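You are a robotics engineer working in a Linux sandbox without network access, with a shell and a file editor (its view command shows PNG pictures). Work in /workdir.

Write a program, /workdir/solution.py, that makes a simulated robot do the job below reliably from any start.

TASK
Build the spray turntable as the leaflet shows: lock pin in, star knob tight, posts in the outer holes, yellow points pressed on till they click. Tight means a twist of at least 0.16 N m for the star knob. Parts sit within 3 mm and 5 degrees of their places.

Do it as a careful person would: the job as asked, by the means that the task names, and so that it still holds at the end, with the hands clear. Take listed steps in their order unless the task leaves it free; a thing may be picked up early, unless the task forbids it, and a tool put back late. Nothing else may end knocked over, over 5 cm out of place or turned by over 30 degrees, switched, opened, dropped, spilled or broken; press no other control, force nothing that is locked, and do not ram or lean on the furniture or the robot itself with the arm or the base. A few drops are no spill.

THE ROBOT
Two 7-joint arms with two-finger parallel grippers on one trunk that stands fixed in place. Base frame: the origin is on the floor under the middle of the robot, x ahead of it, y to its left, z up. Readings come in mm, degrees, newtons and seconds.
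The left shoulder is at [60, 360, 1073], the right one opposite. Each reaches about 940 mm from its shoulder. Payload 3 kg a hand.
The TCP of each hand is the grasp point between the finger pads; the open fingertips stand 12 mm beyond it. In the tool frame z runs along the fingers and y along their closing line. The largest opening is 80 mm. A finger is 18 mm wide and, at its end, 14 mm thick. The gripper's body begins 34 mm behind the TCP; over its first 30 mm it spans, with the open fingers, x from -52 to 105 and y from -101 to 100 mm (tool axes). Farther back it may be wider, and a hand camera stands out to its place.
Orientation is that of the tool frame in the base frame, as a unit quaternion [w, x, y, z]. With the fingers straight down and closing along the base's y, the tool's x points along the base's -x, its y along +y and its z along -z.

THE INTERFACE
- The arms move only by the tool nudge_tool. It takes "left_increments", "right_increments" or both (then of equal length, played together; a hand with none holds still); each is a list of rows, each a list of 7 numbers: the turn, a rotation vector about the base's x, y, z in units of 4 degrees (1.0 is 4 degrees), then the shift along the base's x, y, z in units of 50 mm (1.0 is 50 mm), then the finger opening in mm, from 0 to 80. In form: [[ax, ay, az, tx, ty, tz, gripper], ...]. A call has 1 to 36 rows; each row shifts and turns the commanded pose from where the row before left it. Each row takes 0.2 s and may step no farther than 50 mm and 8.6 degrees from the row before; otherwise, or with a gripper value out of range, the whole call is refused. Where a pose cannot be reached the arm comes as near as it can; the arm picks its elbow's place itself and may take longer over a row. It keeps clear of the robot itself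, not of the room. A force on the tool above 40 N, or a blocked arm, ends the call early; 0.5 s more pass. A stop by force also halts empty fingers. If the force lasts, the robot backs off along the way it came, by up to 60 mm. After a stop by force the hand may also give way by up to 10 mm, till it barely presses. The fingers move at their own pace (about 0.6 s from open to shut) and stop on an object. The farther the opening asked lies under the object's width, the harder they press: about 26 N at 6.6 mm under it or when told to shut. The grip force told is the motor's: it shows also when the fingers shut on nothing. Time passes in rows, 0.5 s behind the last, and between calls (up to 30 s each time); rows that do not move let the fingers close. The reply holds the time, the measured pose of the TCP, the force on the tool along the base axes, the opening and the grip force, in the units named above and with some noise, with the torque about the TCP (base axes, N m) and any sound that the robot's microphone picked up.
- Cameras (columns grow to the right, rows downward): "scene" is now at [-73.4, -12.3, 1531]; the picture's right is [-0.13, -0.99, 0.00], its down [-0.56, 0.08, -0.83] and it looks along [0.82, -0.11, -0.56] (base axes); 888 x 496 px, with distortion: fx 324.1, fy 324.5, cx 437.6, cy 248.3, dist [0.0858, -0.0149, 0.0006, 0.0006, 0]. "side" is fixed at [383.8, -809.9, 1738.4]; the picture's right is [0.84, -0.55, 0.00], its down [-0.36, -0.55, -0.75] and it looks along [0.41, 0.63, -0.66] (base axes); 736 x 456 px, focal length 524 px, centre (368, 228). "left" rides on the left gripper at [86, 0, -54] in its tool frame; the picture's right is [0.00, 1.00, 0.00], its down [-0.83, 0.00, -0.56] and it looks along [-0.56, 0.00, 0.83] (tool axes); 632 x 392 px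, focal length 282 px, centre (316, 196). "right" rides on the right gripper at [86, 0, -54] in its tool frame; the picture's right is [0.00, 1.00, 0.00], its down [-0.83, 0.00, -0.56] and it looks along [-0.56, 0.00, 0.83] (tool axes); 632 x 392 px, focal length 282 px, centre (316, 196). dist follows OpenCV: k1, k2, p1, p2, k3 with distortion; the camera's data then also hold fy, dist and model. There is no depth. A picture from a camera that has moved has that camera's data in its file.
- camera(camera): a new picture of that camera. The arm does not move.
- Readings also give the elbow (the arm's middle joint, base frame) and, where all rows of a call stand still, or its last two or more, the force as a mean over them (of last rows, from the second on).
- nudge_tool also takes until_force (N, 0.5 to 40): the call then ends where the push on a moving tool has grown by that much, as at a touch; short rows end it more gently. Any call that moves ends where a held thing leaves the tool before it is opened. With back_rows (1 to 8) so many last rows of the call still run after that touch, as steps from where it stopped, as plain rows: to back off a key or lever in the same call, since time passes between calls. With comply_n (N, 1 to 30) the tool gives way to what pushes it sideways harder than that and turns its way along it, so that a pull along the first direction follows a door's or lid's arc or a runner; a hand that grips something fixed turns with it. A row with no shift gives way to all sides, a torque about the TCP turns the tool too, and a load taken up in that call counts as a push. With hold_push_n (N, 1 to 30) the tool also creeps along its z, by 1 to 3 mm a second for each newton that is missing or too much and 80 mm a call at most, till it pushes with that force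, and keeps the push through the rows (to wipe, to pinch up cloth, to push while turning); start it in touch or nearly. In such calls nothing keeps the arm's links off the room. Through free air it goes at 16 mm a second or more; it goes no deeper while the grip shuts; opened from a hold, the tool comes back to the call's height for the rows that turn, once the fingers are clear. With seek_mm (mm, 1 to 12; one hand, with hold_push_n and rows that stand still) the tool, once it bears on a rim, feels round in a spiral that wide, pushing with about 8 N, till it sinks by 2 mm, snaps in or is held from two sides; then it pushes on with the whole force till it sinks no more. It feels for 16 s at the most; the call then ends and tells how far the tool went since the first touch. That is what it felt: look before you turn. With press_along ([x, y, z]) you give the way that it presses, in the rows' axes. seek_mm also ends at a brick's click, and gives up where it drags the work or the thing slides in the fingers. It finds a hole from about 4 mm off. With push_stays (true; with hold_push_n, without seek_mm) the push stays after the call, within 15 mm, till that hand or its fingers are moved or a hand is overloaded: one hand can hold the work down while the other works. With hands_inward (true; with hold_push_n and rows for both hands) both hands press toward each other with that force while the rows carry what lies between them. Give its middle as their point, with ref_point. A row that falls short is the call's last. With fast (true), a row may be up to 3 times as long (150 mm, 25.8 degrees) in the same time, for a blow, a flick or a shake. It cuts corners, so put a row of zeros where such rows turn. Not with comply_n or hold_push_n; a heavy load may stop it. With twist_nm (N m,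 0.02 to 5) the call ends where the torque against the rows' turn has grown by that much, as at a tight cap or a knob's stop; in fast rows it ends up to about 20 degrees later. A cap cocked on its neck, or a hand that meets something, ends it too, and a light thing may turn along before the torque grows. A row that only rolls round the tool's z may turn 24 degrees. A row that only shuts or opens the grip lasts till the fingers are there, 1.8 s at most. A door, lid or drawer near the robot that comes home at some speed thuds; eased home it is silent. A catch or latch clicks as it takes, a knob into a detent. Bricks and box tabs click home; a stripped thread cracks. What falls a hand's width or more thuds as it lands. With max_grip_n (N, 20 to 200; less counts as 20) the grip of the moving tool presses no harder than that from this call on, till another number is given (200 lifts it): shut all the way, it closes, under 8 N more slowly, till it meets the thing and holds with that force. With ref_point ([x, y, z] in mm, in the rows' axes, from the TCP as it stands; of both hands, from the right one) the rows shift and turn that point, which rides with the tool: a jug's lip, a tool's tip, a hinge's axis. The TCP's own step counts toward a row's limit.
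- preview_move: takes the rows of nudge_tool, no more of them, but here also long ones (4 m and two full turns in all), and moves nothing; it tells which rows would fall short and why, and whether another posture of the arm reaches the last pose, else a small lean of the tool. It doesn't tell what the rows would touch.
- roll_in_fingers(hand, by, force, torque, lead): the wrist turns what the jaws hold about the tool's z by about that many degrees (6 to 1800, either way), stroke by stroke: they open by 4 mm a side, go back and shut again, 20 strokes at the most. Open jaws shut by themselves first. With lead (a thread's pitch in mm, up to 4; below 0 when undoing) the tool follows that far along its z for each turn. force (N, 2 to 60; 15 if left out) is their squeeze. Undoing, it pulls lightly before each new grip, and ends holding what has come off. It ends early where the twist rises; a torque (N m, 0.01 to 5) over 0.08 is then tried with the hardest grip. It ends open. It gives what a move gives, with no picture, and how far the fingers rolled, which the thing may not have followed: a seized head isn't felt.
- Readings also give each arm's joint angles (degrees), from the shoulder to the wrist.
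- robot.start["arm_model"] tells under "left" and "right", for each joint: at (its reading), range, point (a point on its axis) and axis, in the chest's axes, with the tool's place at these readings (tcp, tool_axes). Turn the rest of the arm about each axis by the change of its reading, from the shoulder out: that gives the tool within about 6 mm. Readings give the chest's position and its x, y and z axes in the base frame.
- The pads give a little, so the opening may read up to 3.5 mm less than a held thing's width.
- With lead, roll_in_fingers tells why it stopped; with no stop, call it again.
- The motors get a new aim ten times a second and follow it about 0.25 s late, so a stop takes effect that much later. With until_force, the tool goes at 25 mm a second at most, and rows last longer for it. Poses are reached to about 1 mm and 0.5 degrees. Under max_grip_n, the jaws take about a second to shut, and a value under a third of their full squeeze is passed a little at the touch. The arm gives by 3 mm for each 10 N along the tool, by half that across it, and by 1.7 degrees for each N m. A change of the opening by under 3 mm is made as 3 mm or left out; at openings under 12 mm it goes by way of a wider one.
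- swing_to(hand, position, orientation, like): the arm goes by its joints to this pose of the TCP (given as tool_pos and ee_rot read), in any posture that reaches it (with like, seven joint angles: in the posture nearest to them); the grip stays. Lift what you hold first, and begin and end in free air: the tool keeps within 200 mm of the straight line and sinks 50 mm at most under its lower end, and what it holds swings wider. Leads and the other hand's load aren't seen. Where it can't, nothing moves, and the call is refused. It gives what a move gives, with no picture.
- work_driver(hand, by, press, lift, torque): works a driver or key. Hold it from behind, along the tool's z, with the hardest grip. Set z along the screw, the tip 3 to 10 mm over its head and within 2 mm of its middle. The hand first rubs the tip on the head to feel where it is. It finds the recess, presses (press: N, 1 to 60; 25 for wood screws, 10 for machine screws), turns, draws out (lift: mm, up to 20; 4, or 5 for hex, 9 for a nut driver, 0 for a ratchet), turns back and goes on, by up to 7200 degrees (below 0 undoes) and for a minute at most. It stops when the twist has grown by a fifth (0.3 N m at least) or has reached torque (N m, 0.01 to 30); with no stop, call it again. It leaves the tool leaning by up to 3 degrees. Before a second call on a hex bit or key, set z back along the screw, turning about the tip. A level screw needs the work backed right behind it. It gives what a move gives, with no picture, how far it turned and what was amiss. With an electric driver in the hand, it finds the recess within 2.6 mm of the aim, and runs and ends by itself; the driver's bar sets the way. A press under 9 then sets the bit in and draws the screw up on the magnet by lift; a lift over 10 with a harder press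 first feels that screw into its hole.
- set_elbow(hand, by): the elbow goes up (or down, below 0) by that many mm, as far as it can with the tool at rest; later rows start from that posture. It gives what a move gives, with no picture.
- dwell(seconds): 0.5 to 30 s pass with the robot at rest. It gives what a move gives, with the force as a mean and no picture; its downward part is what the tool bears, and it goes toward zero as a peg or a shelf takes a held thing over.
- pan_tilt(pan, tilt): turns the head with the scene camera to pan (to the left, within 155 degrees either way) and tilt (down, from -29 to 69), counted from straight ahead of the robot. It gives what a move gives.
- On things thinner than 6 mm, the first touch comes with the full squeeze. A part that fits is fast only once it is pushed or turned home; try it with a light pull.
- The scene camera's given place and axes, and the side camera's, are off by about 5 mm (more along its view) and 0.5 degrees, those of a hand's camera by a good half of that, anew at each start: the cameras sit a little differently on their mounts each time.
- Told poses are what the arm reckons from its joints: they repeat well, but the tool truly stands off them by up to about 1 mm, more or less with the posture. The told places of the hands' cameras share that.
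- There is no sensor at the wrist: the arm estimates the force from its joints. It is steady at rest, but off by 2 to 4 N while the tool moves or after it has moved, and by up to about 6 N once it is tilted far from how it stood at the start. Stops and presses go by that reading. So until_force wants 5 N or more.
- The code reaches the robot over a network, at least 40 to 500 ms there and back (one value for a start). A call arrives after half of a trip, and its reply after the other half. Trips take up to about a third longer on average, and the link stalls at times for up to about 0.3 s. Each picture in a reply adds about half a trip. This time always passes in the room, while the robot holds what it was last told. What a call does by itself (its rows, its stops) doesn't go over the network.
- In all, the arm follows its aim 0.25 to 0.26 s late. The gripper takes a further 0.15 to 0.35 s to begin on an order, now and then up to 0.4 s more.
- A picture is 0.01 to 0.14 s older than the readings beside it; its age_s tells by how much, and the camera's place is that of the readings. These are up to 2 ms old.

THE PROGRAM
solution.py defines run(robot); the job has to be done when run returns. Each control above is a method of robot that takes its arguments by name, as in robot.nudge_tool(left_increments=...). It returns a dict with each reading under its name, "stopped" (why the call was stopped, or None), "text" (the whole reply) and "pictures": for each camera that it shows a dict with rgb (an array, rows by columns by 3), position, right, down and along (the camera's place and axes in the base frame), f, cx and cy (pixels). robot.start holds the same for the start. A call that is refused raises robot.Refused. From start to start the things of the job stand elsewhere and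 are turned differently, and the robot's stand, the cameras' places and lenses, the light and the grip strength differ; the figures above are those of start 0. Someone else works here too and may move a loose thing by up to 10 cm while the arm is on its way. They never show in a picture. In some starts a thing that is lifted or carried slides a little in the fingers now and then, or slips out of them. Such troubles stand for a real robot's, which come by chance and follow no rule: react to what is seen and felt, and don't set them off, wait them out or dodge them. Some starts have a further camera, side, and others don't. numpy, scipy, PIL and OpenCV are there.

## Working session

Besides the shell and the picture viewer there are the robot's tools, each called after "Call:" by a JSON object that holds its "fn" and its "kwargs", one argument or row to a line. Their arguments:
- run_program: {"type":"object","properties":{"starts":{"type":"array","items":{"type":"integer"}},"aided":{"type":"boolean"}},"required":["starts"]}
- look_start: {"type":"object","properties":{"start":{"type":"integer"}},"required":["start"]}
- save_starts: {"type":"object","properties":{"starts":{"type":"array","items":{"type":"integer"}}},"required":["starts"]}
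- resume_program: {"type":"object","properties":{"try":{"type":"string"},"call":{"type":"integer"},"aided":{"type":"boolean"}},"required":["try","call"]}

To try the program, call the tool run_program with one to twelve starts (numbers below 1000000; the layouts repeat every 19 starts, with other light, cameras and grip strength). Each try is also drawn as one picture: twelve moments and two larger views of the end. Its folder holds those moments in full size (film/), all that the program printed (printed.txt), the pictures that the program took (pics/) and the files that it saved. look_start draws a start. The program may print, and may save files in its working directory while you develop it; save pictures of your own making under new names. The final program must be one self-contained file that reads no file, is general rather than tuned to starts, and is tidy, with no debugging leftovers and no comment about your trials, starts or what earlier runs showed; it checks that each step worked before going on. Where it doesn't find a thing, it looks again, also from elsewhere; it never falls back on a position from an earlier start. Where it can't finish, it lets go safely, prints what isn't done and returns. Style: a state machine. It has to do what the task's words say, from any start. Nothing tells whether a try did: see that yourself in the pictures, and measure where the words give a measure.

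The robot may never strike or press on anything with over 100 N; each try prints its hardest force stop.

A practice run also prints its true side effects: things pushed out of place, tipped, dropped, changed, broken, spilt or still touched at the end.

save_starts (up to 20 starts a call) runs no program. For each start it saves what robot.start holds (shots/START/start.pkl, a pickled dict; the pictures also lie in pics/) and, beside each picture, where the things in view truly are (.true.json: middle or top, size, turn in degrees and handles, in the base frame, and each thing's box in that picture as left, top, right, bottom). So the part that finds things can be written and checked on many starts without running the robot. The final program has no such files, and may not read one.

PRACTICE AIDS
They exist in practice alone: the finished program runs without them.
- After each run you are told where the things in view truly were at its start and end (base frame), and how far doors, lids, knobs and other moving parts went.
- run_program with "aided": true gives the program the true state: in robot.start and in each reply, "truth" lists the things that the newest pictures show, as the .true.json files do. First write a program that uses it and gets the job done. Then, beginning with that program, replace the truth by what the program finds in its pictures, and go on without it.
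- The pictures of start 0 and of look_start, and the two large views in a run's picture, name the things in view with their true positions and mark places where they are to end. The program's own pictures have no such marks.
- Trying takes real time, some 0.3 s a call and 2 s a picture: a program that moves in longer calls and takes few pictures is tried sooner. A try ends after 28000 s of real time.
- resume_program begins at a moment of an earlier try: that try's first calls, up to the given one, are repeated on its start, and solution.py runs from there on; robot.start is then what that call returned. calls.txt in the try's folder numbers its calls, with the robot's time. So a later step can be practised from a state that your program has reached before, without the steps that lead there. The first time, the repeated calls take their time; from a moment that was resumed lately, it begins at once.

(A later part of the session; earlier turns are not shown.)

```bash
cd /workdir && ls && wc -l src/*.py dev/*.py && cat runs/010_start1/printed.txt | head -150
```

```text
dev
pics
runs
shots
solution.py
src
start0
    99 src/10_geometry.py
   144 src/20_shape.py
   202 src/30_kit.py
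    35 src/35_hand.py
   131 src/40_vision.py
   185 src/45_finding.py
   120 src/50_room.py
   102 src/55_plan.py
   108 src/60_arm.py
   346 src/70_job.py
    10 dev/build.py
    29 dev/c1.py
    20 dev/e1.py
    17 dev/f1.py
    44 dev/f2.py
    13 dev/f3.py
    36 dev/lib.py
    17 dev/m1.py
    21 dev/m2.py
    51 dev/m3.py
    30 dev/m4.py
    24 dev/m5.py
    67 dev/meas.py
    11 dev/o.py
    34 dev/sift.py
    15 dev/t1.py
    28 dev/t2.py
     7 dev/t3.py
    87 dev/tail.py
    15 dev/v.py
    84 dev/xlib.py
  2132 total
[0 t0 c0.4] find_base 
      pic 6
      pic 10
      pic 14
      pic 18
      pic 22
      pic 26
      pic 32
      pic 36
      pic 40
      pic 44
      pic 48
      pic 52
[52 t67 c10.1] survey 
    base [-0.  -0.  50.7] lean 0 err ?
    platter [125.66 315.13  17.85] lean 0 err [ 0.77 -0.18 -0.23] tilt 0
    roller [-79.25 385.4   14.  ] lean 90 err [ 0.92  0.25 -0.08] tilt 90
    roller [-79.97 210.79  14.  ] lean 90 err [ 0.06 -0.36 -0.08] tilt 90
    roller [-79.62 327.09  14.  ] lean 90 err [ 0.5  -0.06 -0.08] tilt 90
    roller [-80.01 268.85  14.  ] lean 90 err [ 0.06 -0.31 -0.08] tilt 90
    star knob [ -9.8 262.1  13.4] lean 0 err [ 0.27 -0.11  0.32] tilt 0
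    post [  85.16 -275.11   23.  ] lean 0 err [ 1.81 -0.39 -0.09] tilt 0
    post [  28.86 -275.17   23.  ] lean 0 err [ 1.51 -0.4  -0.09] tilt 0
    post [ -27.58 -275.19   23.  ] lean 0 err [ 1.07 -0.38 -0.08] tilt 0
    post [ 254.06 -482.01    9.85] lean 90 err [ 170.55 -207.42  -13.24] tilt 0
    point [ -83.75 -211.91   17.  ] lean 0 err [ 0.95 -0.06 -0.08] tilt 0
    point [ -27.43 -211.8    17.  ] lean 0 err [57.27  0.01 -0.08] tilt 0
    point [  29.04 -211.74   17.  ] lean 0 err [113.74   0.02  -0.09] tilt 0
    point [  85.5  -211.57   17.  ] lean 0 err [170.2    0.15  -0.09] tilt 0
    lock pin [ -9.62 199.61  24.  ] lean 0 err [ 0.4  -0.59 -0.08] tilt 0
    bushing [ -9.64 385.19  20.  ] lean 0 err [ 0.53 -0.02 -0.08] tilt 0
    washer [ -9.6  327.21   9.  ] lean 0 err [ 0.52  0.01 -0.08] tilt 0
    long arm [  51.48 -395.57    9.  ] lean 0 err [ 1.04 -0.82 -0.09] tilt 0
    short arm [  16.41 -335.34    9.  ] lean 0 err [ 1.01 -0.56 -0.09] tilt 0
    base [604.87 -35.21 975.92] yaw -0.04 left [ 0.05  2.13  4.    0.29  0.03 -0.03] right [-0.81  2.63 -1.37 -0.03  0.05  0.08]
[52 t67 c0.3] choose == roller 1 in its fork: left cost 1.5 grip [5.5 0.  0. ] yaw 1 lean 0 -> yaw -0 lean 0 mounting True
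      pic 57
      approach q0.75 d [-0.49 -0.56  0.  ] r [-0.    0.   -1.62]
[57 t83 c0.4] approach err [ 0.42 -0.31 -0.08] tilt 90
[63 t92 c0.0] grasp w 26.9 gf 39 q [ -2.  -8.   4. 140.   1.  48.  -0.]
[66 t99 c0.1] carry 
      pic 67
      sight_held q0.51 d [0.16 0.   0.52] r [0.   0.5  0.02]
      sight_held q0.52 d [ 0.06 -0.    0.57] r [0.   0.63 0.13]
      sight_host q0.46 d [-0.15 -0.1   0.02] r [-0. -0.  0.]
[69 t101 c0.3] align inhand [-0.21 -0.   -0.52 -0.    0.5  -0.02] seat [-0.15 -0.09  0.02]
      #70 ['until_force'] ["stopped in row 14 (left hand): the force on the tool changed by as much as was asked; the commanded pose now lies on the row's line, as far along as the tool got"] [666.8, -35.4, 1013.6] [-0.5, -1.0, 2.0]
      pic 71
      sight_held q0.22 d [-0.6  -0.09 -0.57] r [-0.    0.46 -0.01]
      sight_held q0.37 d [-5.68 -0.36  2.51] r [ -0.04 -10.84   0.03]
the roller stopped 3.2 mm short of its seat
[72 t106 c0.2] insert inhand [  6.48  -0.37  -3.02   0.03 -10.34  -0.02] seat [-0.15 -0.09  0.02] at [-5.68 -0.42 31.21] q [ 22.  34.  16.  75. -10.  71.  38.]
      pic 73
      sight_held q0.25 d [0.36 0.18 0.41] r [ 0.    0.28 -0.01]
      sight_held q0.59 d [ 5.55  0.38 -2.44] r [ 0.02 10.98  0.01]
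      sight_host q0.46 d [-0.25 -0.02  0.05] r [ 0.   -0.   -0.01]
[74 t108 c0.3] align inhand [-0.09  0.02 -0.59  0.02  0.64 -0.07] seat [-0.25 -0.03  0.05]
      #75 ['until_force'] ["stopped in row 14 (left hand): the force on the tool changed by as much as was asked; the commanded pose now lies on the row's line, as far along as the tool got"] [666.5, -35.1, 1013.5] [-0.8, 0.5, 2.4]
      pic 76
      sight_held q0.24 d [-0.01  0.05 -0.02] r [ 0.   -0.11  0.01]
      sight_held q0.34 d [-1.47 -0.27  0.  ] r [ -0.03 -11.75  -0.07]
[76 t111 c0.3] insert inhand [  2.5   -0.25  -0.51   0.05 -11.11  -0.05] seat [-0.25 -0.03  0.05] at [-1.49 -0.03  0.63] q [ 22.  35.  15.  77. -10.  68.  38.]
[79 t116 c0.0] release 
      pic 80
      sight_host q0.49 d [-0.05 -0.05 -0.18] r [ 0.   -0.   -0.02]
      verify q0.78 d [-0.26 -0.34  0.65] r [-0.    0.08  0.05]
roller 1 in its fork: off by 0.8 mm, 0.1 degrees, share 0.78
[80 t116 c0.1] verify 
[80 t116 c0.2] choose == roller 2 in its fork: left cost 1.2 grip [3. 0. 0.] yaw -2 lean 10 -> yaw -90 lean 10 mounting True
      pic 83
      approach q0.76 d [ 0.15 -0.27  0.  ] r [0.   0.   1.15]
[83 t121 c0.4] approach err [ 0.65 -0.33 -0.08] tilt 90
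[88 t128 c0.0] grasp w 27.2 gf 39 q [  4. -11.   5. 147.  -0.  34.   8.]
[91 t134 c0.1] carry 
      pic 92
      sight_held q0.73 d [-0.01  0.4   0.28] r [-0.07 -0.    0.02]
      sight_held q0.74 d [-0.01  0.76  0.42] r [-0.29 -0.    0.11]
      sight_host q0.55 d [-0.16 -0.29  0.32] r [-0.   -0.    0.01]
[97 t139 c0.4] align inhand [ 0.35 -0.01 -0.35 -0.   -0.07 -0.02] seat [-0.16 -0.28  0.32]
      #98 ['until_force'] ["stopped in row 14 (left hand): the force on the tool changed by as much as was asked; the commanded pose now lies on the row's line, as far along as the tool got"] [604.7, 26.1, 1011.2] [-0.8, -0.6, 1.1]
      pic 99
      sight_held q0.58 d [-0.01  0.14  0.07] r [-0.13  0.    0.01]
      sight_held q0.63 d [-0.01  1.38  0.4 ] r [ 0.11 -0.    0.18]
[99 t142 c0.3] insert inhand [ 0.48 -0.02 -0.44 -0.01 -0.2  -0.03] seat [-0.16 -0.28  0.32] at [-0.09  0.14  0.32] q [ 16.  17.  14. 107.   6.  52. -64.]
[102 t147 c0.0] release 
      pic 103
      sight_host q0.58 d [-0.05 -0.13  0.13] r [ 0.   -0.   -0.01]
      verify q0.75 d [0.4  0.27 0.39] r [-0.18  0.   -0.66]
roller 2 in its fork: off by 0.6 mm, 0.7 degrees, share 0.75
[103 t147 c0.1] verify 
[103 t147 c0.2] choose == roller 3 in its fork: right cost 1.3 grip [3. 0. 0.] yaw -3 lean 10 -> yaw 90 lean 10 mounting True
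      pic 108
      approach q0.81 d [ 1.25 -0.06  0.  ] r [0.   0.   2.18]
[108 t161 c0.6] approach err [ 1.31 -0.42 -0.08] tilt 90
[117 t172 c0.0] grasp w 27.2 gf 40 q [ 34.  31.  21.  90. -22.  57.  64.]
[120 t179 c0.1] carry 
      pic 121
      sight_held q0.77 d [ 0.03 -0.39  0.41] r [-0.11  0.    0.02]
      sight_held q0.78 d [ 0.04 -0.66  0.53] r [ 0.03 -0.    0.29]
      sight_host q0.53 d [ 0.63 -0.14  0.45] r [ 0.   -0.    0.01]
[126 t184 c0.3] align inhand [ 0.31 -0.03 -0.47 -0.    0.11 -0.02] seat [ 0.64 -0.14  0.45]
      #127 ['until_force'] ["stopped in row 14 (right hand): the force on the tool changed by as much as was asked; the commanded pose now lies on the row's line, as far along as the tool got"] [605.1, -97.0, 1011.1] [-0.5, 0.8, 1.0]
      pic 128
      sight_held q0.62 d [ 0.02 -0.29  0.11] r [-0.17  0.    0.02]
      sight_held q0.65 d [ 0.03 -1.05  0.33] r [-0.35 -0.    0.2 ]
[128 t187 c0.2] insert inhand [ 0.57 -0.05 -0.63 -0.01  0.28 -0.05] seat [ 0.64 -0.14  0.45] at [-0.31 -0.33  0.25] q [  2.  12.  22. 114.   6.  50. -70.]
[131 t192 c0.0] release 
      pic 132
      sight_host q0.55 d [ 0.79 -0.02  0.41] r [-0.   -0.    0.04]
      verify q0.80 d [ 0.31 -0.33  0.5 ] r [-0.01 -0.    0.83]
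roller 3 in its fork: off by 0.7 mm, 0.8 degrees, share 0.80
[132 t192 c0.1] verify 
[132 t192 c0.0] choose == roller 4 in its fork: left cost 1.1 grip [3. 0. 0.] yaw -3 lean 10 -> yaw -0 lean 10 mounting True
      pic 137
      approach q0.74 d [0.61 0.03 0.  ] r [0.   0.   2.13]
[137 t202 c0.4] approach err [ 0.68 -0.28 -0.08] tilt 90
[146 t214 c0.0] grasp w 26.9 gf 39 q [ -2.  -9.  17. 144.   1.  35.  15.]
[149 t219 c0.1] carry 
      pic 150
      sight_held q0.74 d [-0.07  0.07  0.78] r [0.   0.01 0.01]
      sight_held q0.74 d [-0.3   0.05  0.87] r [ 0.   -0.08  0.09]
      sight_host q0.51 d [-0.06  0.2   0.28] r [ 0.   -0.   -0.03]
[155 t224 c0.4] align inhand [-0.06  0.08 -0.78 -0.    0.01 -0.01] seat [-0.06  0.24  0.28]
      #156 ['until_force'] ["stopped in row 14 (left hand): the force on the tool changed by as much as was asked; the commanded pose now lies on the row's line, as far along as the tool got"] [542.9, -35.1, 1011.0] [1.2, -0.2, 3.8]
      pic 157
      sight_held q0.62 d [-0.3  -0.06  0.15] r [-0.   -0.01  0.03]
      sight_held q0.65 d [-1.23 -0.05  0.39] r [0.   0.24 0.16]
[157 t228 c0.3] insert inhand [ 0.21  0.01 -0.98 -0.01 -0.   -0.04] seat [-0.06  0.24  0.28] at [-0.29 -0.17  0.73] q [ 13.  14.  29. 113. -18.  48.  52.]
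[160 t232 c0.0] release 
      pic 161
      sight_host q0.56 d [-0.   -0.33  0.58] r [ 0.    0.   -0.06]
      verify q0.79 d [-0.4   0.34  0.14] r [-0.   -0.12 -0.09]
roller 4 in its fork: off by 0.5 mm, 0.2 degrees, share 0.79
[161 t232 c0.1] verify 
[161 t232 c0.2] choose == bushing on the spindle: left cost 0.0 grip [ 0.  0. 41.] yaw -0 lean 0 -> yaw -45 lean 0 mounting True
      pic 164
      approach q0.83 d [-0.01 -0.27  0.  ] r [ 0.  0. -0.]
[164 t237 c0.3] approach err [ 0.52 -0.29 -0.08] tilt 0
[170 t246 c0.0] grasp w 21.4 gf 39 q [ -9.   1.  10. 125.   0.  53.   1.]
[173 t252 c0.1] carry 
      pic 174
      sight_held q0.78 d [ 0.15 -0.01  1.07] r [-0.31 -0.36  0.  ]
      sight_held q0.85 d [-0.09  0.26  1.59] r [-0.63 -0.73  0.01]
      sight_host q0.57 d [-0.28 -0.2   0.32] r [ 0.  0. -0.]
[178 t256 c0.3] align inhand [ 0.23  0.06 -1.06 -0.04 -0.47 -0.  ] seat [-0.28 -0.2   0.32]
      #179 ['until_force'] ["stopped in row 35 (left hand): the force on the tool changed by as much as was asked; the commanded pose now lies on the row's line, as far along as the tool got"] [605.4, -35.6, 1039.6] [-1.0, -0.4, 2.0]
      #180 ['hold_push_n', 'seek_mm', 'press_along'] ['the left tool went since the first touch: [-0.8, 0.4, 0.0]', 'stopped in row 3 (left hand): it sank and bears again, or is held from two sides; the commanded pose is now the measured one'] [604.5, -35.4, 1039.6] [-1.1, -0.4, 0.9]
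      pic 181
      sight_held q0.70 d [-0.06  0.04  0.17] r [-0.34 -0.33  0.  ]
      sight_held q0.75 d [-0.32  0.3   0.8 ] r [-0.77 -0.72  0.  ]
```

```bash
cd /workdir && cat src/10_geometry.py src/20_shape.py src/30_kit.py src/35_hand.py
```

```text
import functools
import itertools
import math
from dataclasses import dataclass, field

import cv2
import numpy as np
from scipy.spatial.transform import Rotation

# ----------------------------------------------------------------------------
# Poses (4 x 4, mm and degrees)
# ----------------------------------------------------------------------------

UP = np.array([0.0, 0.0, 1.0])


def unit(v):
    v = np.asarray(v, float)
    return v / (np.linalg.norm(v, axis=-1, keepdims=True) + 1e-12)


def wrap(angle, period=360.0):
    return (angle + period / 2) % period - period / 2


def heading(v):
    return math.degrees(math.atan2(v[1], v[0]))


def toward(angle):
    return np.array([math.cos(math.radians(angle)), math.sin(math.radians(angle)), 0.0])


def shift(x=0.0, y=0.0, z=0.0):
    pose = np.eye(4)
    pose[:3, 3] = x, y, z
    return pose


def turn(x=0.0, y=0.0, z=0.0):
    """The turn by a rotation vector."""
    pose = np.eye(4)
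    pose[:3, :3] = cv2.Rodrigues(np.radians([float(x), float(y), float(z)]))[0]
    return pose


def twist(v):
    """A shift (v[:3]) with a turn (v[3:])."""
    pose = turn(*v[3:6])
    pose[:3, 3] = v[:3]
    return pose


def inverse(pose):
    out = np.eye(4)
    out[:3, :3] = pose[:3, :3].T
    out[:3, 3] = -pose[:3, :3].T @ pose[:3, 3]
    return out


def carry(pose, points):
    return np.asarray(points, float) @ pose[:3, :3].T + pose[:3, 3]


def rotation_between(a, b):
    """The rotation vector, in the outer frame, that turns pose a into pose b."""
    return np.degrees(Rotation.from_matrix(b[:3, :3] @ a[:3, :3].T).as_rotvec())


def yaw_of(pose):
    return heading(pose[:3, 0])


def lean_of(pose):
    return math.degrees(math.acos(np.clip(pose[2, 2], -1, 1)))


def gap(a, b):
    """The level distance of two poses."""
    return float(np.linalg.norm(a[:2, 3] - b[:2, 3]))


def raised(pose, by):
    return shift(z=by) @ pose


def nudged(pose, x, y, z, yaw):
    """A pose shifted, and turned about the upright through its origin."""
    out = turn(z=yaw) @ pose
    out[:3, 3] = pose[:3, 3] + (x, y, z)
    return out


def blend(a, b, t):
    pose = turn(*(t * rotation_between(a, b))) @ a
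    pose[:3, 3] = (1 - t) * a[:3, 3] + t * b[:3, 3]
    return pose


# ----------------------------------------------------------------------------
# Shapes: edges to find in pictures, and convex solids that hide them
# ----------------------------------------------------------------------------

def spans(normals, offsets, feet, axis):
    """Where lines through the feet along an axis enter and leave a convex solid (NaN if they miss it)."""
    speed = np.where(np.abs(normals[:, axis]) < 1e-6, 1e-9, normals[:, axis])
    t = (offsets - feet @ normals.T) / speed
    enter, leave = np.where(speed < 0, t, -np.inf).max(1), np.where(speed > 0, t, np.inf).min(1)
    return np.where(enter <= leave, [enter, leave], np.nan)


class Shape:
    SPACING = 1.0

    def __init__(self):
        self.points = np.zeros((0, 3))
        self.tangents = np.zeros((0, 3))
        self.flanks = []
        self.solids = []

    def _edge(self, points, tangents, at):
        at = np.eye(4) if at is None else at
        self.points = np.vstack([self.points, carry(at, points)])
        self.tangents = np.vstack([self.tangents, tangents @ at[:3, :3].T])
        return self

    def line(self, a, b, at=None):
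        a, b = np.array(a, float), np.array(b, float)
        n = max(2, round(np.linalg.norm(b - a) / self.SPACING))
        along = (np.arange(n)[:, None] + 0.7) / (n + 0.4)
        return self._edge(a + along * (b - a), np.tile(unit(b - a), (n, 1)), at)

    def loop(self, corners, at=None):
        for a, b in zip(corners, list(corners[1:]) + [corners[0]]):
            self.line(a, b, at)
        return self

    def ring(self, radius, z, at=None):
        a = np.linspace(0, 2 * math.pi, max(16, round(2 * math.pi * radius / self.SPACING)), endpoint=False)
        c, s = np.cos(a), np.sin(a)
        return self._edge(np.c_[radius * c, radius * s, 0 * a + z], np.c_[-s, c, 0 * a], at)

    def solid(self, normals, offsets, corners, at=None):
        at = np.eye(4) if at is None else at
        normals = np.asarray(normals, float) @ at[:3, :3].T
        self.solids.append((normals, np.asarray(offsets) + normals @ at[:3, 3], carry(at, corners)))
        return self

    def box(self, x, y, z, at=None, edges=True):
        corners = [(a, b, c) for a in x for b in y for c in z]
        self.solid(np.vstack([np.eye(3), -np.eye(3)]), [x[1], y[1], z[1], -x[0], -y[0], -z[0]], corners, at)
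        for i in range(8 if edges else 0):
            for bit in (1, 2, 4):
                if not i & bit:
                    self.line(corners[i], corners[i | bit], at)
        return self

    def prism(self, outline, z, at=None):
        """A solid without edges, over a convex outline that runs anticlockwise."""
        outline = np.array(outline, float)
        sides = unit(np.c_[(np.roll(outline, -1, 0) - outline)[:, ::-1] * (1, -1), np.zeros(len(outline))])
        offsets = np.r_[(sides[:, :2] * outline).sum(1), z[1], -z[0]]
        return self.solid(np.vstack([sides, UP, -UP]), offsets, [(*p, h) for p in outline for h in z], at)

    def round(self, profile, rings=(), at=None):
        """A turned piece: (radius, z) from the foot up, with rings at these of its corners."""
        at = np.eye(4) if at is None else at
        a = np.linspace(0, 2 * math.pi, 20, endpoint=False)
        circle = np.c_[np.cos(a), np.sin(a)]
        for (r0, z0), (r1, z1) in zip(profile, profile[1:]):
            if z1 > z0:
                self.flanks.append((r0, z0, r1, z1, at))
                sides = unit(np.c_[circle * (z1 - z0), np.full(20, r0 - r1)])
                side = sides[0] @ (r0, 0, z0) - 0.013 * max(r0, r1) * sides[0, 0]
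                corners = np.vstack([np.c_[circle * r, np.full(20, z)] for r, z in ((r0, z0), (r1, z1))])
                self.solid(np.vstack([sides, UP, -UP]), np.r_[np.full(20, side), z1, -z0], corners, at)
        for i in rings:
            self.ring(*profile[i], at)
        return self

    def add(self, other, at, edges=True):
        if edges:
            self._edge(other.points, other.tangents, at)
            self.flanks += [(*flank[:4], at @ flank[4]) for flank in other.flanks]
        for solid in other.solids:
            self.solid(*solid, at)
        return self

    def corners(self):
        return np.vstack([corners for _, _, corners in self.solids])

    def meets(self, points):
        return any(np.all(points @ normals.T <= offsets, axis=1).any() for normals, offsets, _ in self.solids)

    def skin(self, margin, spacing):
        """Points all over the solids, grown by the margin."""
        points = []
        for normals, offsets, corners in self.solids:
            low, high = corners.min(0) - margin, corners.max(0) + margin
            counts = np.ceil((high - low) / spacing).astype(int) + 1
            for axis in range(3):
                ticks = [np.linspace(low[i], high[i], counts[i]) if i != axis else [0.0] for i in range(3)]
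                feet = np.stack(np.meshgrid(*ticks), -1).reshape(-1, 3)
                for end in spans(normals, offsets + margin + 1e-6, feet, axis):
                    points.append((feet + np.eye(3)[axis] * end[:, None])[np.isfinite(end)])
        points = np.vstack(points)
        return points[np.unique(np.round(points / (0.5 * spacing)), axis=0, return_index=True)[1]]

    def outline(self, eye):
        """All edge points and tangents for an eye, the hidden ones too."""
        points, tangents = [self.points], [self.tangents]
        for r0, z0, r1, z1, at in self.flanks:
            e = carry(inverse(at), eye)
            cosine = (r0 + (r1 - r0) * (e[2] - z0) / (z1 - z0)) / (math.hypot(e[0], e[1]) + 1e-9)
            n = round((z1 - z0) / self.SPACING)
            if abs(cosine) < 0.95 and n:
                along = (np.arange(n)[:, None] + 0.5) / n
                for side in (-1, 1):
                    out = toward(heading(e) + side * math.degrees(math.acos(cosine)))
                    a, b = carry(at, [out * r0 + UP * z0, out * r1 + UP * z1])
                    points.append(a + along * (b - a))
                    tangents.append(np.tile(unit(b - a), (n, 1)))
        return np.vstack(points), np.vstack(tangents)

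    def hides(self, eye, points, margin=-0.15):
        """Which points lie behind or in a solid, grown by the margin."""
        hidden = np.zeros(len(points), bool)
        rays = points - eye
        directions = unit(rays)
        for normals, offsets, corners in self.solids:
            middle = corners.mean(0)
            size = np.linalg.norm(corners - middle, axis=1).max() + abs(margin) * 2
            miss = np.sum((middle - eye) ** 2) - (directions @ (middle - eye)) ** 2
            near = np.flatnonzero(~hidden & (miss < size ** 2))
            if len(near):
                speed = rays[near] @ normals.T
                speed[np.abs(speed) < 1e-9] = 1e-9
                t = (offsets + margin - normals @ eye) / speed
                enter = np.where(speed < 0, t, 0).max(1)
                hidden[near] = enter < np.minimum(np.where(speed > 0, t, 1).min(1), 1)
        return hidden


# ----------------------------------------------------------------------------
# The kit. The base's frame lies on the board under the spindle, with the red
# socket at 225 degrees; the parts' frames have z along their holes or axles.
# ----------------------------------------------------------------------------

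DOWN = turn(y=180)
SAME = np.eye(4)
SOCKET = turn(z=225) @ shift(73)
BASE_RADIUS, BASE_TOP = 95.0, 16.0
THREAD_PITCH, THREAD_START, KNOB_HOME = 1.25, 94.0, 86.0


def base_shape():
    shape = Shape().round([(95, 4), (95, 14.2), (94.4, BASE_TOP)], rings=(2,))
    side = [(11, 16), (11, 40.7), (5.2, 40.7), (3.3, 38), (3.3, 29.5)]
    cheek = side + [(-y, z) for y, z in side[::-1]]
    for angle, xs in itertools.product(range(0, 360, 90), ((50.5, 55.5), (68.5, 73.5))):
        at = turn(z=angle)
        for x in xs:
            shape.loop([(x, y, z) for y, z in cheek], at)
        for y, z in cheek:
            shape.line((xs[0], y, z), (xs[1], y, z), at)
        shape.box(xs, (-11, 11), (16, 29.5), at, False)
        shape.box(xs, (4, 11), (16, 40.7), at, False).box(xs, (-11, -4), (16, 40.7), at, False)
    shape.round([(6, 16), (6, 80)], rings=(0,)).round([(4, 80), (4, 96), (3.2, 97.4)], rings=(2,))
    shape.round([(9, 16), (9, 40.3)], rings=(0, 1), at=SOCKET).ring(4.2, 40.5, SOCKET)
    return shape.loop([(60.7, -23.2, 16.2), (75, -23.2, 16.2), (75, 23.2, 16.2), (60.7, 23.2, 16.2)], turn(z=135))


def platter_shape():
    shape = Shape().round([(80, 0), (80, 8)], rings=(0, 1)).box((-26, 26), (-26, 26), (8, 18)).ring(11.4, 18)
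    for x, y in itertools.product(((13, 26), (-26, -13)), ((10.5, 26), (-26, -10.5))):
        shape.box(x, y, (18, 35.7))
    for at in (turn(z=45), turn(z=225)):
        notch = [(80, -4.4, 8), (67.6, -4.4, 8), (67.6, 4.4, 8), (80, 4.4, 8)]
        for a, b in zip(notch, notch[1:]):
            shape.line(a, b, at)
    return shape


def bar_shape(length, width, holes, notch, web):
    """An arm of the cross; between its halves only the web (from z, to z) is left."""
    shape, half = Shape(), width / 2
    for at in (SAME, turn(z=180)):
        shape.box((notch, length / 2), (-half, half), (0, 18), at, False)
        cut = [(0, web[0]), (notch, web[0]), (notch, 0)] if web[0] else [(0, 0)]
        top = [(notch, 18), (notch, web[1]), (0, web[1])] if web[1] < 18 else [(0, 18)]
        side = cut + [(length / 2, 0), (length / 2, 18)] + top
        for y, (a, b) in itertools.product((-half, half), zip(side, side[1:])):
            shape.line((a[0], y, a[1]), (b[0], y, b[1]), at)
        for x, z in side[1:-1]:
            shape.line((x, -half, z), (x, half, z), at)
        for x in holes:
            shape.ring(4.2, 18, at @ shift(x))
    return shape.box((-notch, notch), (-half, half), web, edges=False).ring(6.3, web[1])


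def knob_shape():
    shape = Shape().round([(10, 0), (10, 14)], rings=(0,))
    rim = [toward(a) * (18 + 1.8 * math.cos(math.radians(6 * a))) for a in range(0, 360, 6)]
    for z in (14, 26.8):
        shape.loop([p + UP * z for p in rim])
    for angle in (0, 60, 120):
        lobes = [(19.8, -2), (19.8, 2), (14, 8), (-14, 8), (-19.8, 2), (-19.8, -2), (-14, -8), (14, -8)]
        shape.prism(lobes, (14, 26.8), turn(z=angle))
    return shape


def block(half, height):
    return Shape().box((-half, half), (-half, half), (0, height))


def turns(step):
    return [turn(z=a) for a in range(0, 360, step)]


def both_ways(spins, middle):
    return spins + [spin @ shift(z=middle) @ turn(y=180) @ shift(z=-middle) for spin in spins]


@dataclass(eq=False)
class Kind:
    """A sort of part.

    holds are (cost, frame): a tool may point down the frame's z and close along its y.
    spins turn the part into itself. lead is the way from its first touch to its seat, and
    it may be let go by drop above that seat. It is handed out on a stand, by that much raised.
    """
    name: str
    shape: Shape
    colour: str
    width: float
    holds: list
    spins: list
    leans: tuple
    lead: float
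    drop: float = 0.0
    stand: Shape = None
    raised: float = 0.0
    rests: list = field(init=False)

    def __post_init__(self):
        poses = [turn(y=lean) for lean in self.leans]
        self.rests = [raised(pose, -carry(pose, self.shape.corners())[:, 2].min()) for pose in poses]
        self.middle = (self.shape.corners().min(0) + self.shape.corners().max(0)) / 2
        self.is_round = len(self.spins) > 12


def heights(costs):
    return [(cost, shift(z=z)) for z, cost in costs.items()]


OFF_MIDDLE = [(x / 20 + z / 6 - 4.4, shift(x, 0, z)) for x in (42, 55, 70) for z in (14, 17)]


BASE = Kind("base", base_shape(), "blue", 0, [], [SAME], (0,), 0)
ROLLER = Kind(
    "roller",
    Shape().round([(13.2, -6), (14, -5.2), (14, 5.2), (13.2, 6)], rings=(1, 2))
    .round([(2.2, -15), (2.85, -14.4), (2.85, 14.4), (2.2, 15)], rings=(0, 3)),
    "white", 28, [(cost, shift(x) @ turn(y=90)) for x, cost in ((3, 0), (5.5, 1))], both_ways(turns(10), 0), (90, 39.3), lead=23)
BUSHING = Kind(
    "bushing", Shape().round([(10.3, 0), (10.8, 0.5), (10.8, 39.5), (10.3, 40)], rings=(1, 2)).ring(6.1, 40).ring(6.1, 0),
    "bronze", 22, heights({41: 0, 36: 0.3, 28: 1}), both_ways(turns(15), 20), (0, 90), lead=81, drop=25)
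PLATTER = Kind(
    "platter", platter_shape(), "steel", 52,
    [(cost, shift(z=z) @ turn(z=a)) for z, cost in ((22, 0), (25, 0.3)) for a in (0, 90)], turns(180), (0,), lead=51)
PIN = Kind(
    "lock pin",
    Shape().round([(2.2, 0), (3.7, 4), (3.7, 30)], rings=(0,)).round([(8.9, 30), (8.9, 44.2), (7.2, 46)], rings=(0, 2)),
    "red", 18, heights({44: 0, 47: 0.6, 38: 0.5}), turns(15), (0, 90, 100, 180), lead=30, stand=block(14, 31), raised=1)
LONG_ARM = Kind(
    "long arm", bar_shape(300, 24, (95, 132), 10.5, (0, 9)),
    "beech", 24, OFF_MIDDLE, turns(180), (0,), lead=33)
SHORT_ARM = Kind(
    "short arm", bar_shape(220, 20, (60, 94), 12.5, (9, 18)),
    "walnut", 20, OFF_MIDDLE, turns(180), (0,), lead=33)
WASHER = Kind(
    "washer", Shape().round([(14.4, 0), (14.8, 0.4), (14.8, 3.6), (14.4, 4)], rings=(1, 2)).ring(4.2, 4).ring(4.2, 0),
    "steel", 30, heights({7.5: 0, 9.5: 1.5, 12.6: 8}), both_ways(turns(15), 2), (0,), lead=15, drop=9, stand=block(8, 7), raised=7)
KNOB = Kind("star knob", knob_shape(), "black", 36, heights({24: 0, 21: 0.3}), turns(60), (0, 180), lead=4)
POST = Kind(
    "post",
    Shape().round([(2.7, 0), (3.9, 2), (3.9, 14)]).round([(9.85, 14.2), (9.85, 34.4), (8.5, 35.8)], rings=(0, 1))
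    .round([(3.9, 35.8), (3.9, 41.5), (2.8, 44)], rings=(2,)),
    "black", 20, heights({29: 0, 32: 0.5, 25: 0.5}), turns(15), (0, 90), lead=14, stand=block(14, 15), raised=1)
CONE = Kind(
    "point", Shape().round([(12, 0), (12, 12.8), (0.9, 34)], rings=(0,)),
    "yellow", 24, heights({14: 0, 11: 0.2}), turns(15), (0, 90, 117.6), lead=8)
KINDS = (ROLLER, BUSHING, PLATTER, PIN, LONG_ARM, SHORT_ARM, WASHER, KNOB, POST, CONE)


@dataclass(eq=False)
class Part:
    """A thing on the bench; once it is mounted, its pose is counted from its host."""
    kind: Kind
    local: np.ndarray
    host: "Part" = None

    @property
    def pose(self):
        return self.local if self.host is None else self.host.pose @ self.local

    def carries(self, other):
        return other is self or (other.host is not None and self.carries(other.host))


@dataclass(eq=False)
class Step:
    """A picture of the leaflet: a part goes to its seat on the part of an earlier step."""
    name: str
    kind: Kind
    host: "Step"
    seat: np.ndarray
    part: Part = None
    tries: int = 0

    @property
    def place(self):
        return self.host.part.pose @ self.seat


def leaflet_steps(base):
    foot = Step("base", BASE, None, SAME, base)
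    platter = Step("platter on the bushing", PLATTER, foot, shift(z=46))
    long_arm = Step("long arm in the hub", LONG_ARM, platter, shift(z=18) @ turn(z=90))
    short_arm = Step("short arm in the hub", SHORT_ARM, platter, shift(z=18))
    holes = [(short_arm, 94), (long_arm, 132), (long_arm, -132), (short_arm, -94)]
    posts = [Step(f"post {i + 1} in its outer hole", POST, arm, shift(x, 0, 4)) for i, (arm, x) in enumerate(holes)]
    forks = [turn(z=angle) @ shift(62, 0, 32) @ turn(y=90) for angle in (0, 90, 270, 180)]
    return [
        *(Step(f"roller {i + 1} in its fork", ROLLER, foot, seat) for i, seat in enumerate(forks)),
        Step("bushing on the spindle", BUSHING, foot, shift(z=BASE_TOP)),
        platter,
        Step("lock pin in", PIN, foot, SOCKET @ shift(z=24)),
        long_arm,
        short_arm,
        Step("washer on the spindle", WASHER, foot, shift(z=82)),
        Step("star knob tight", KNOB, foot, shift(z=THREAD_START)),
        *posts,
        *(Step(f"point {i + 1} clicked on", CONE, post, shift(z=36)) for i, post in enumerate(posts)),
    ]
# ----------------------------------------------------------------------------
# The hand, in the tool's frame
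# ----------------------------------------------------------------------------

CAMERA = shift(86, 0, -54.5) @ turn(y=-34.25) @ turn(z=90)
SIDEWAYS = np.array([[0.0, 0, 1, 0], [1, 0, 0, 0], [0, 1, 0, 0], [0, 0, 0, 1]])


def fingers_shape(opening, tips=8.85):
    """The fingers, with the edges that the hand's camera sees of them."""
    shape = Shape()
    for side in (SAME, turn(z=180)):
        at = side @ shift(y=opening / 2) @ SIDEWAYS
        shape.prism([(0, -6.3), (15.5, -6.3), (14.2, tips), (0, tips)], (-9, 9), at)
        shape.prism([(13, -18), (25, -20), (15.5, -6.3), (8, -6.3)], (-9, 9), at)
        shape.prism([(10, -34), (26, -34), (25, -18), (10, -18)], (-10, 10), at)
    edges = [((9, 1.5, 8.85), (9, 14.2, 8.85)), ((9, 9.2, 8.85), (9, 9.3, -5.3)), ((9, 14.2, 7.8), (9, 14.3, -5.3)),
             ((-8.4, 1.5, -6.3), (-8.4, 8, -6.3)), ((-8.4, 8, -6.3), (9, 8.1, -6.3)),
             ((9, 15.5, -6.3), (9, 24.5, -20)), ((-8.4, 8, -7.3), (-8.4, 12.5, -16))]
    for side, ends in itertools.product((1, -1), edges):
        shape.line(*[(x, side * (opening / 2 + y), z) for x, y, z in ends])
    return shape


def body_shape():
    shape = Shape().prism([(-31, -100), (31, -100), (20, -34), (-20, -34)], (-101, 101), turn(x=90))
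    shape.box((-52, -30), (-16, 16), (-82, -44), edges=False).box((77, 109), (-14, 14), (-82, -50), edges=False)
    shape.box((25, 78), (-8, 8), (-100, -65), edges=False)
    return shape.round([(52, -250), (48, -100)])


@functools.lru_cache(maxsize=None)
def hand_points(opening, finger_margin, body_margin):
    fingers = fingers_shape(opening, tips=12).skin(finger_margin, 4)
    return np.vstack([fingers, body_shape().skin(body_margin, 8)]).astype(np.float32)
```

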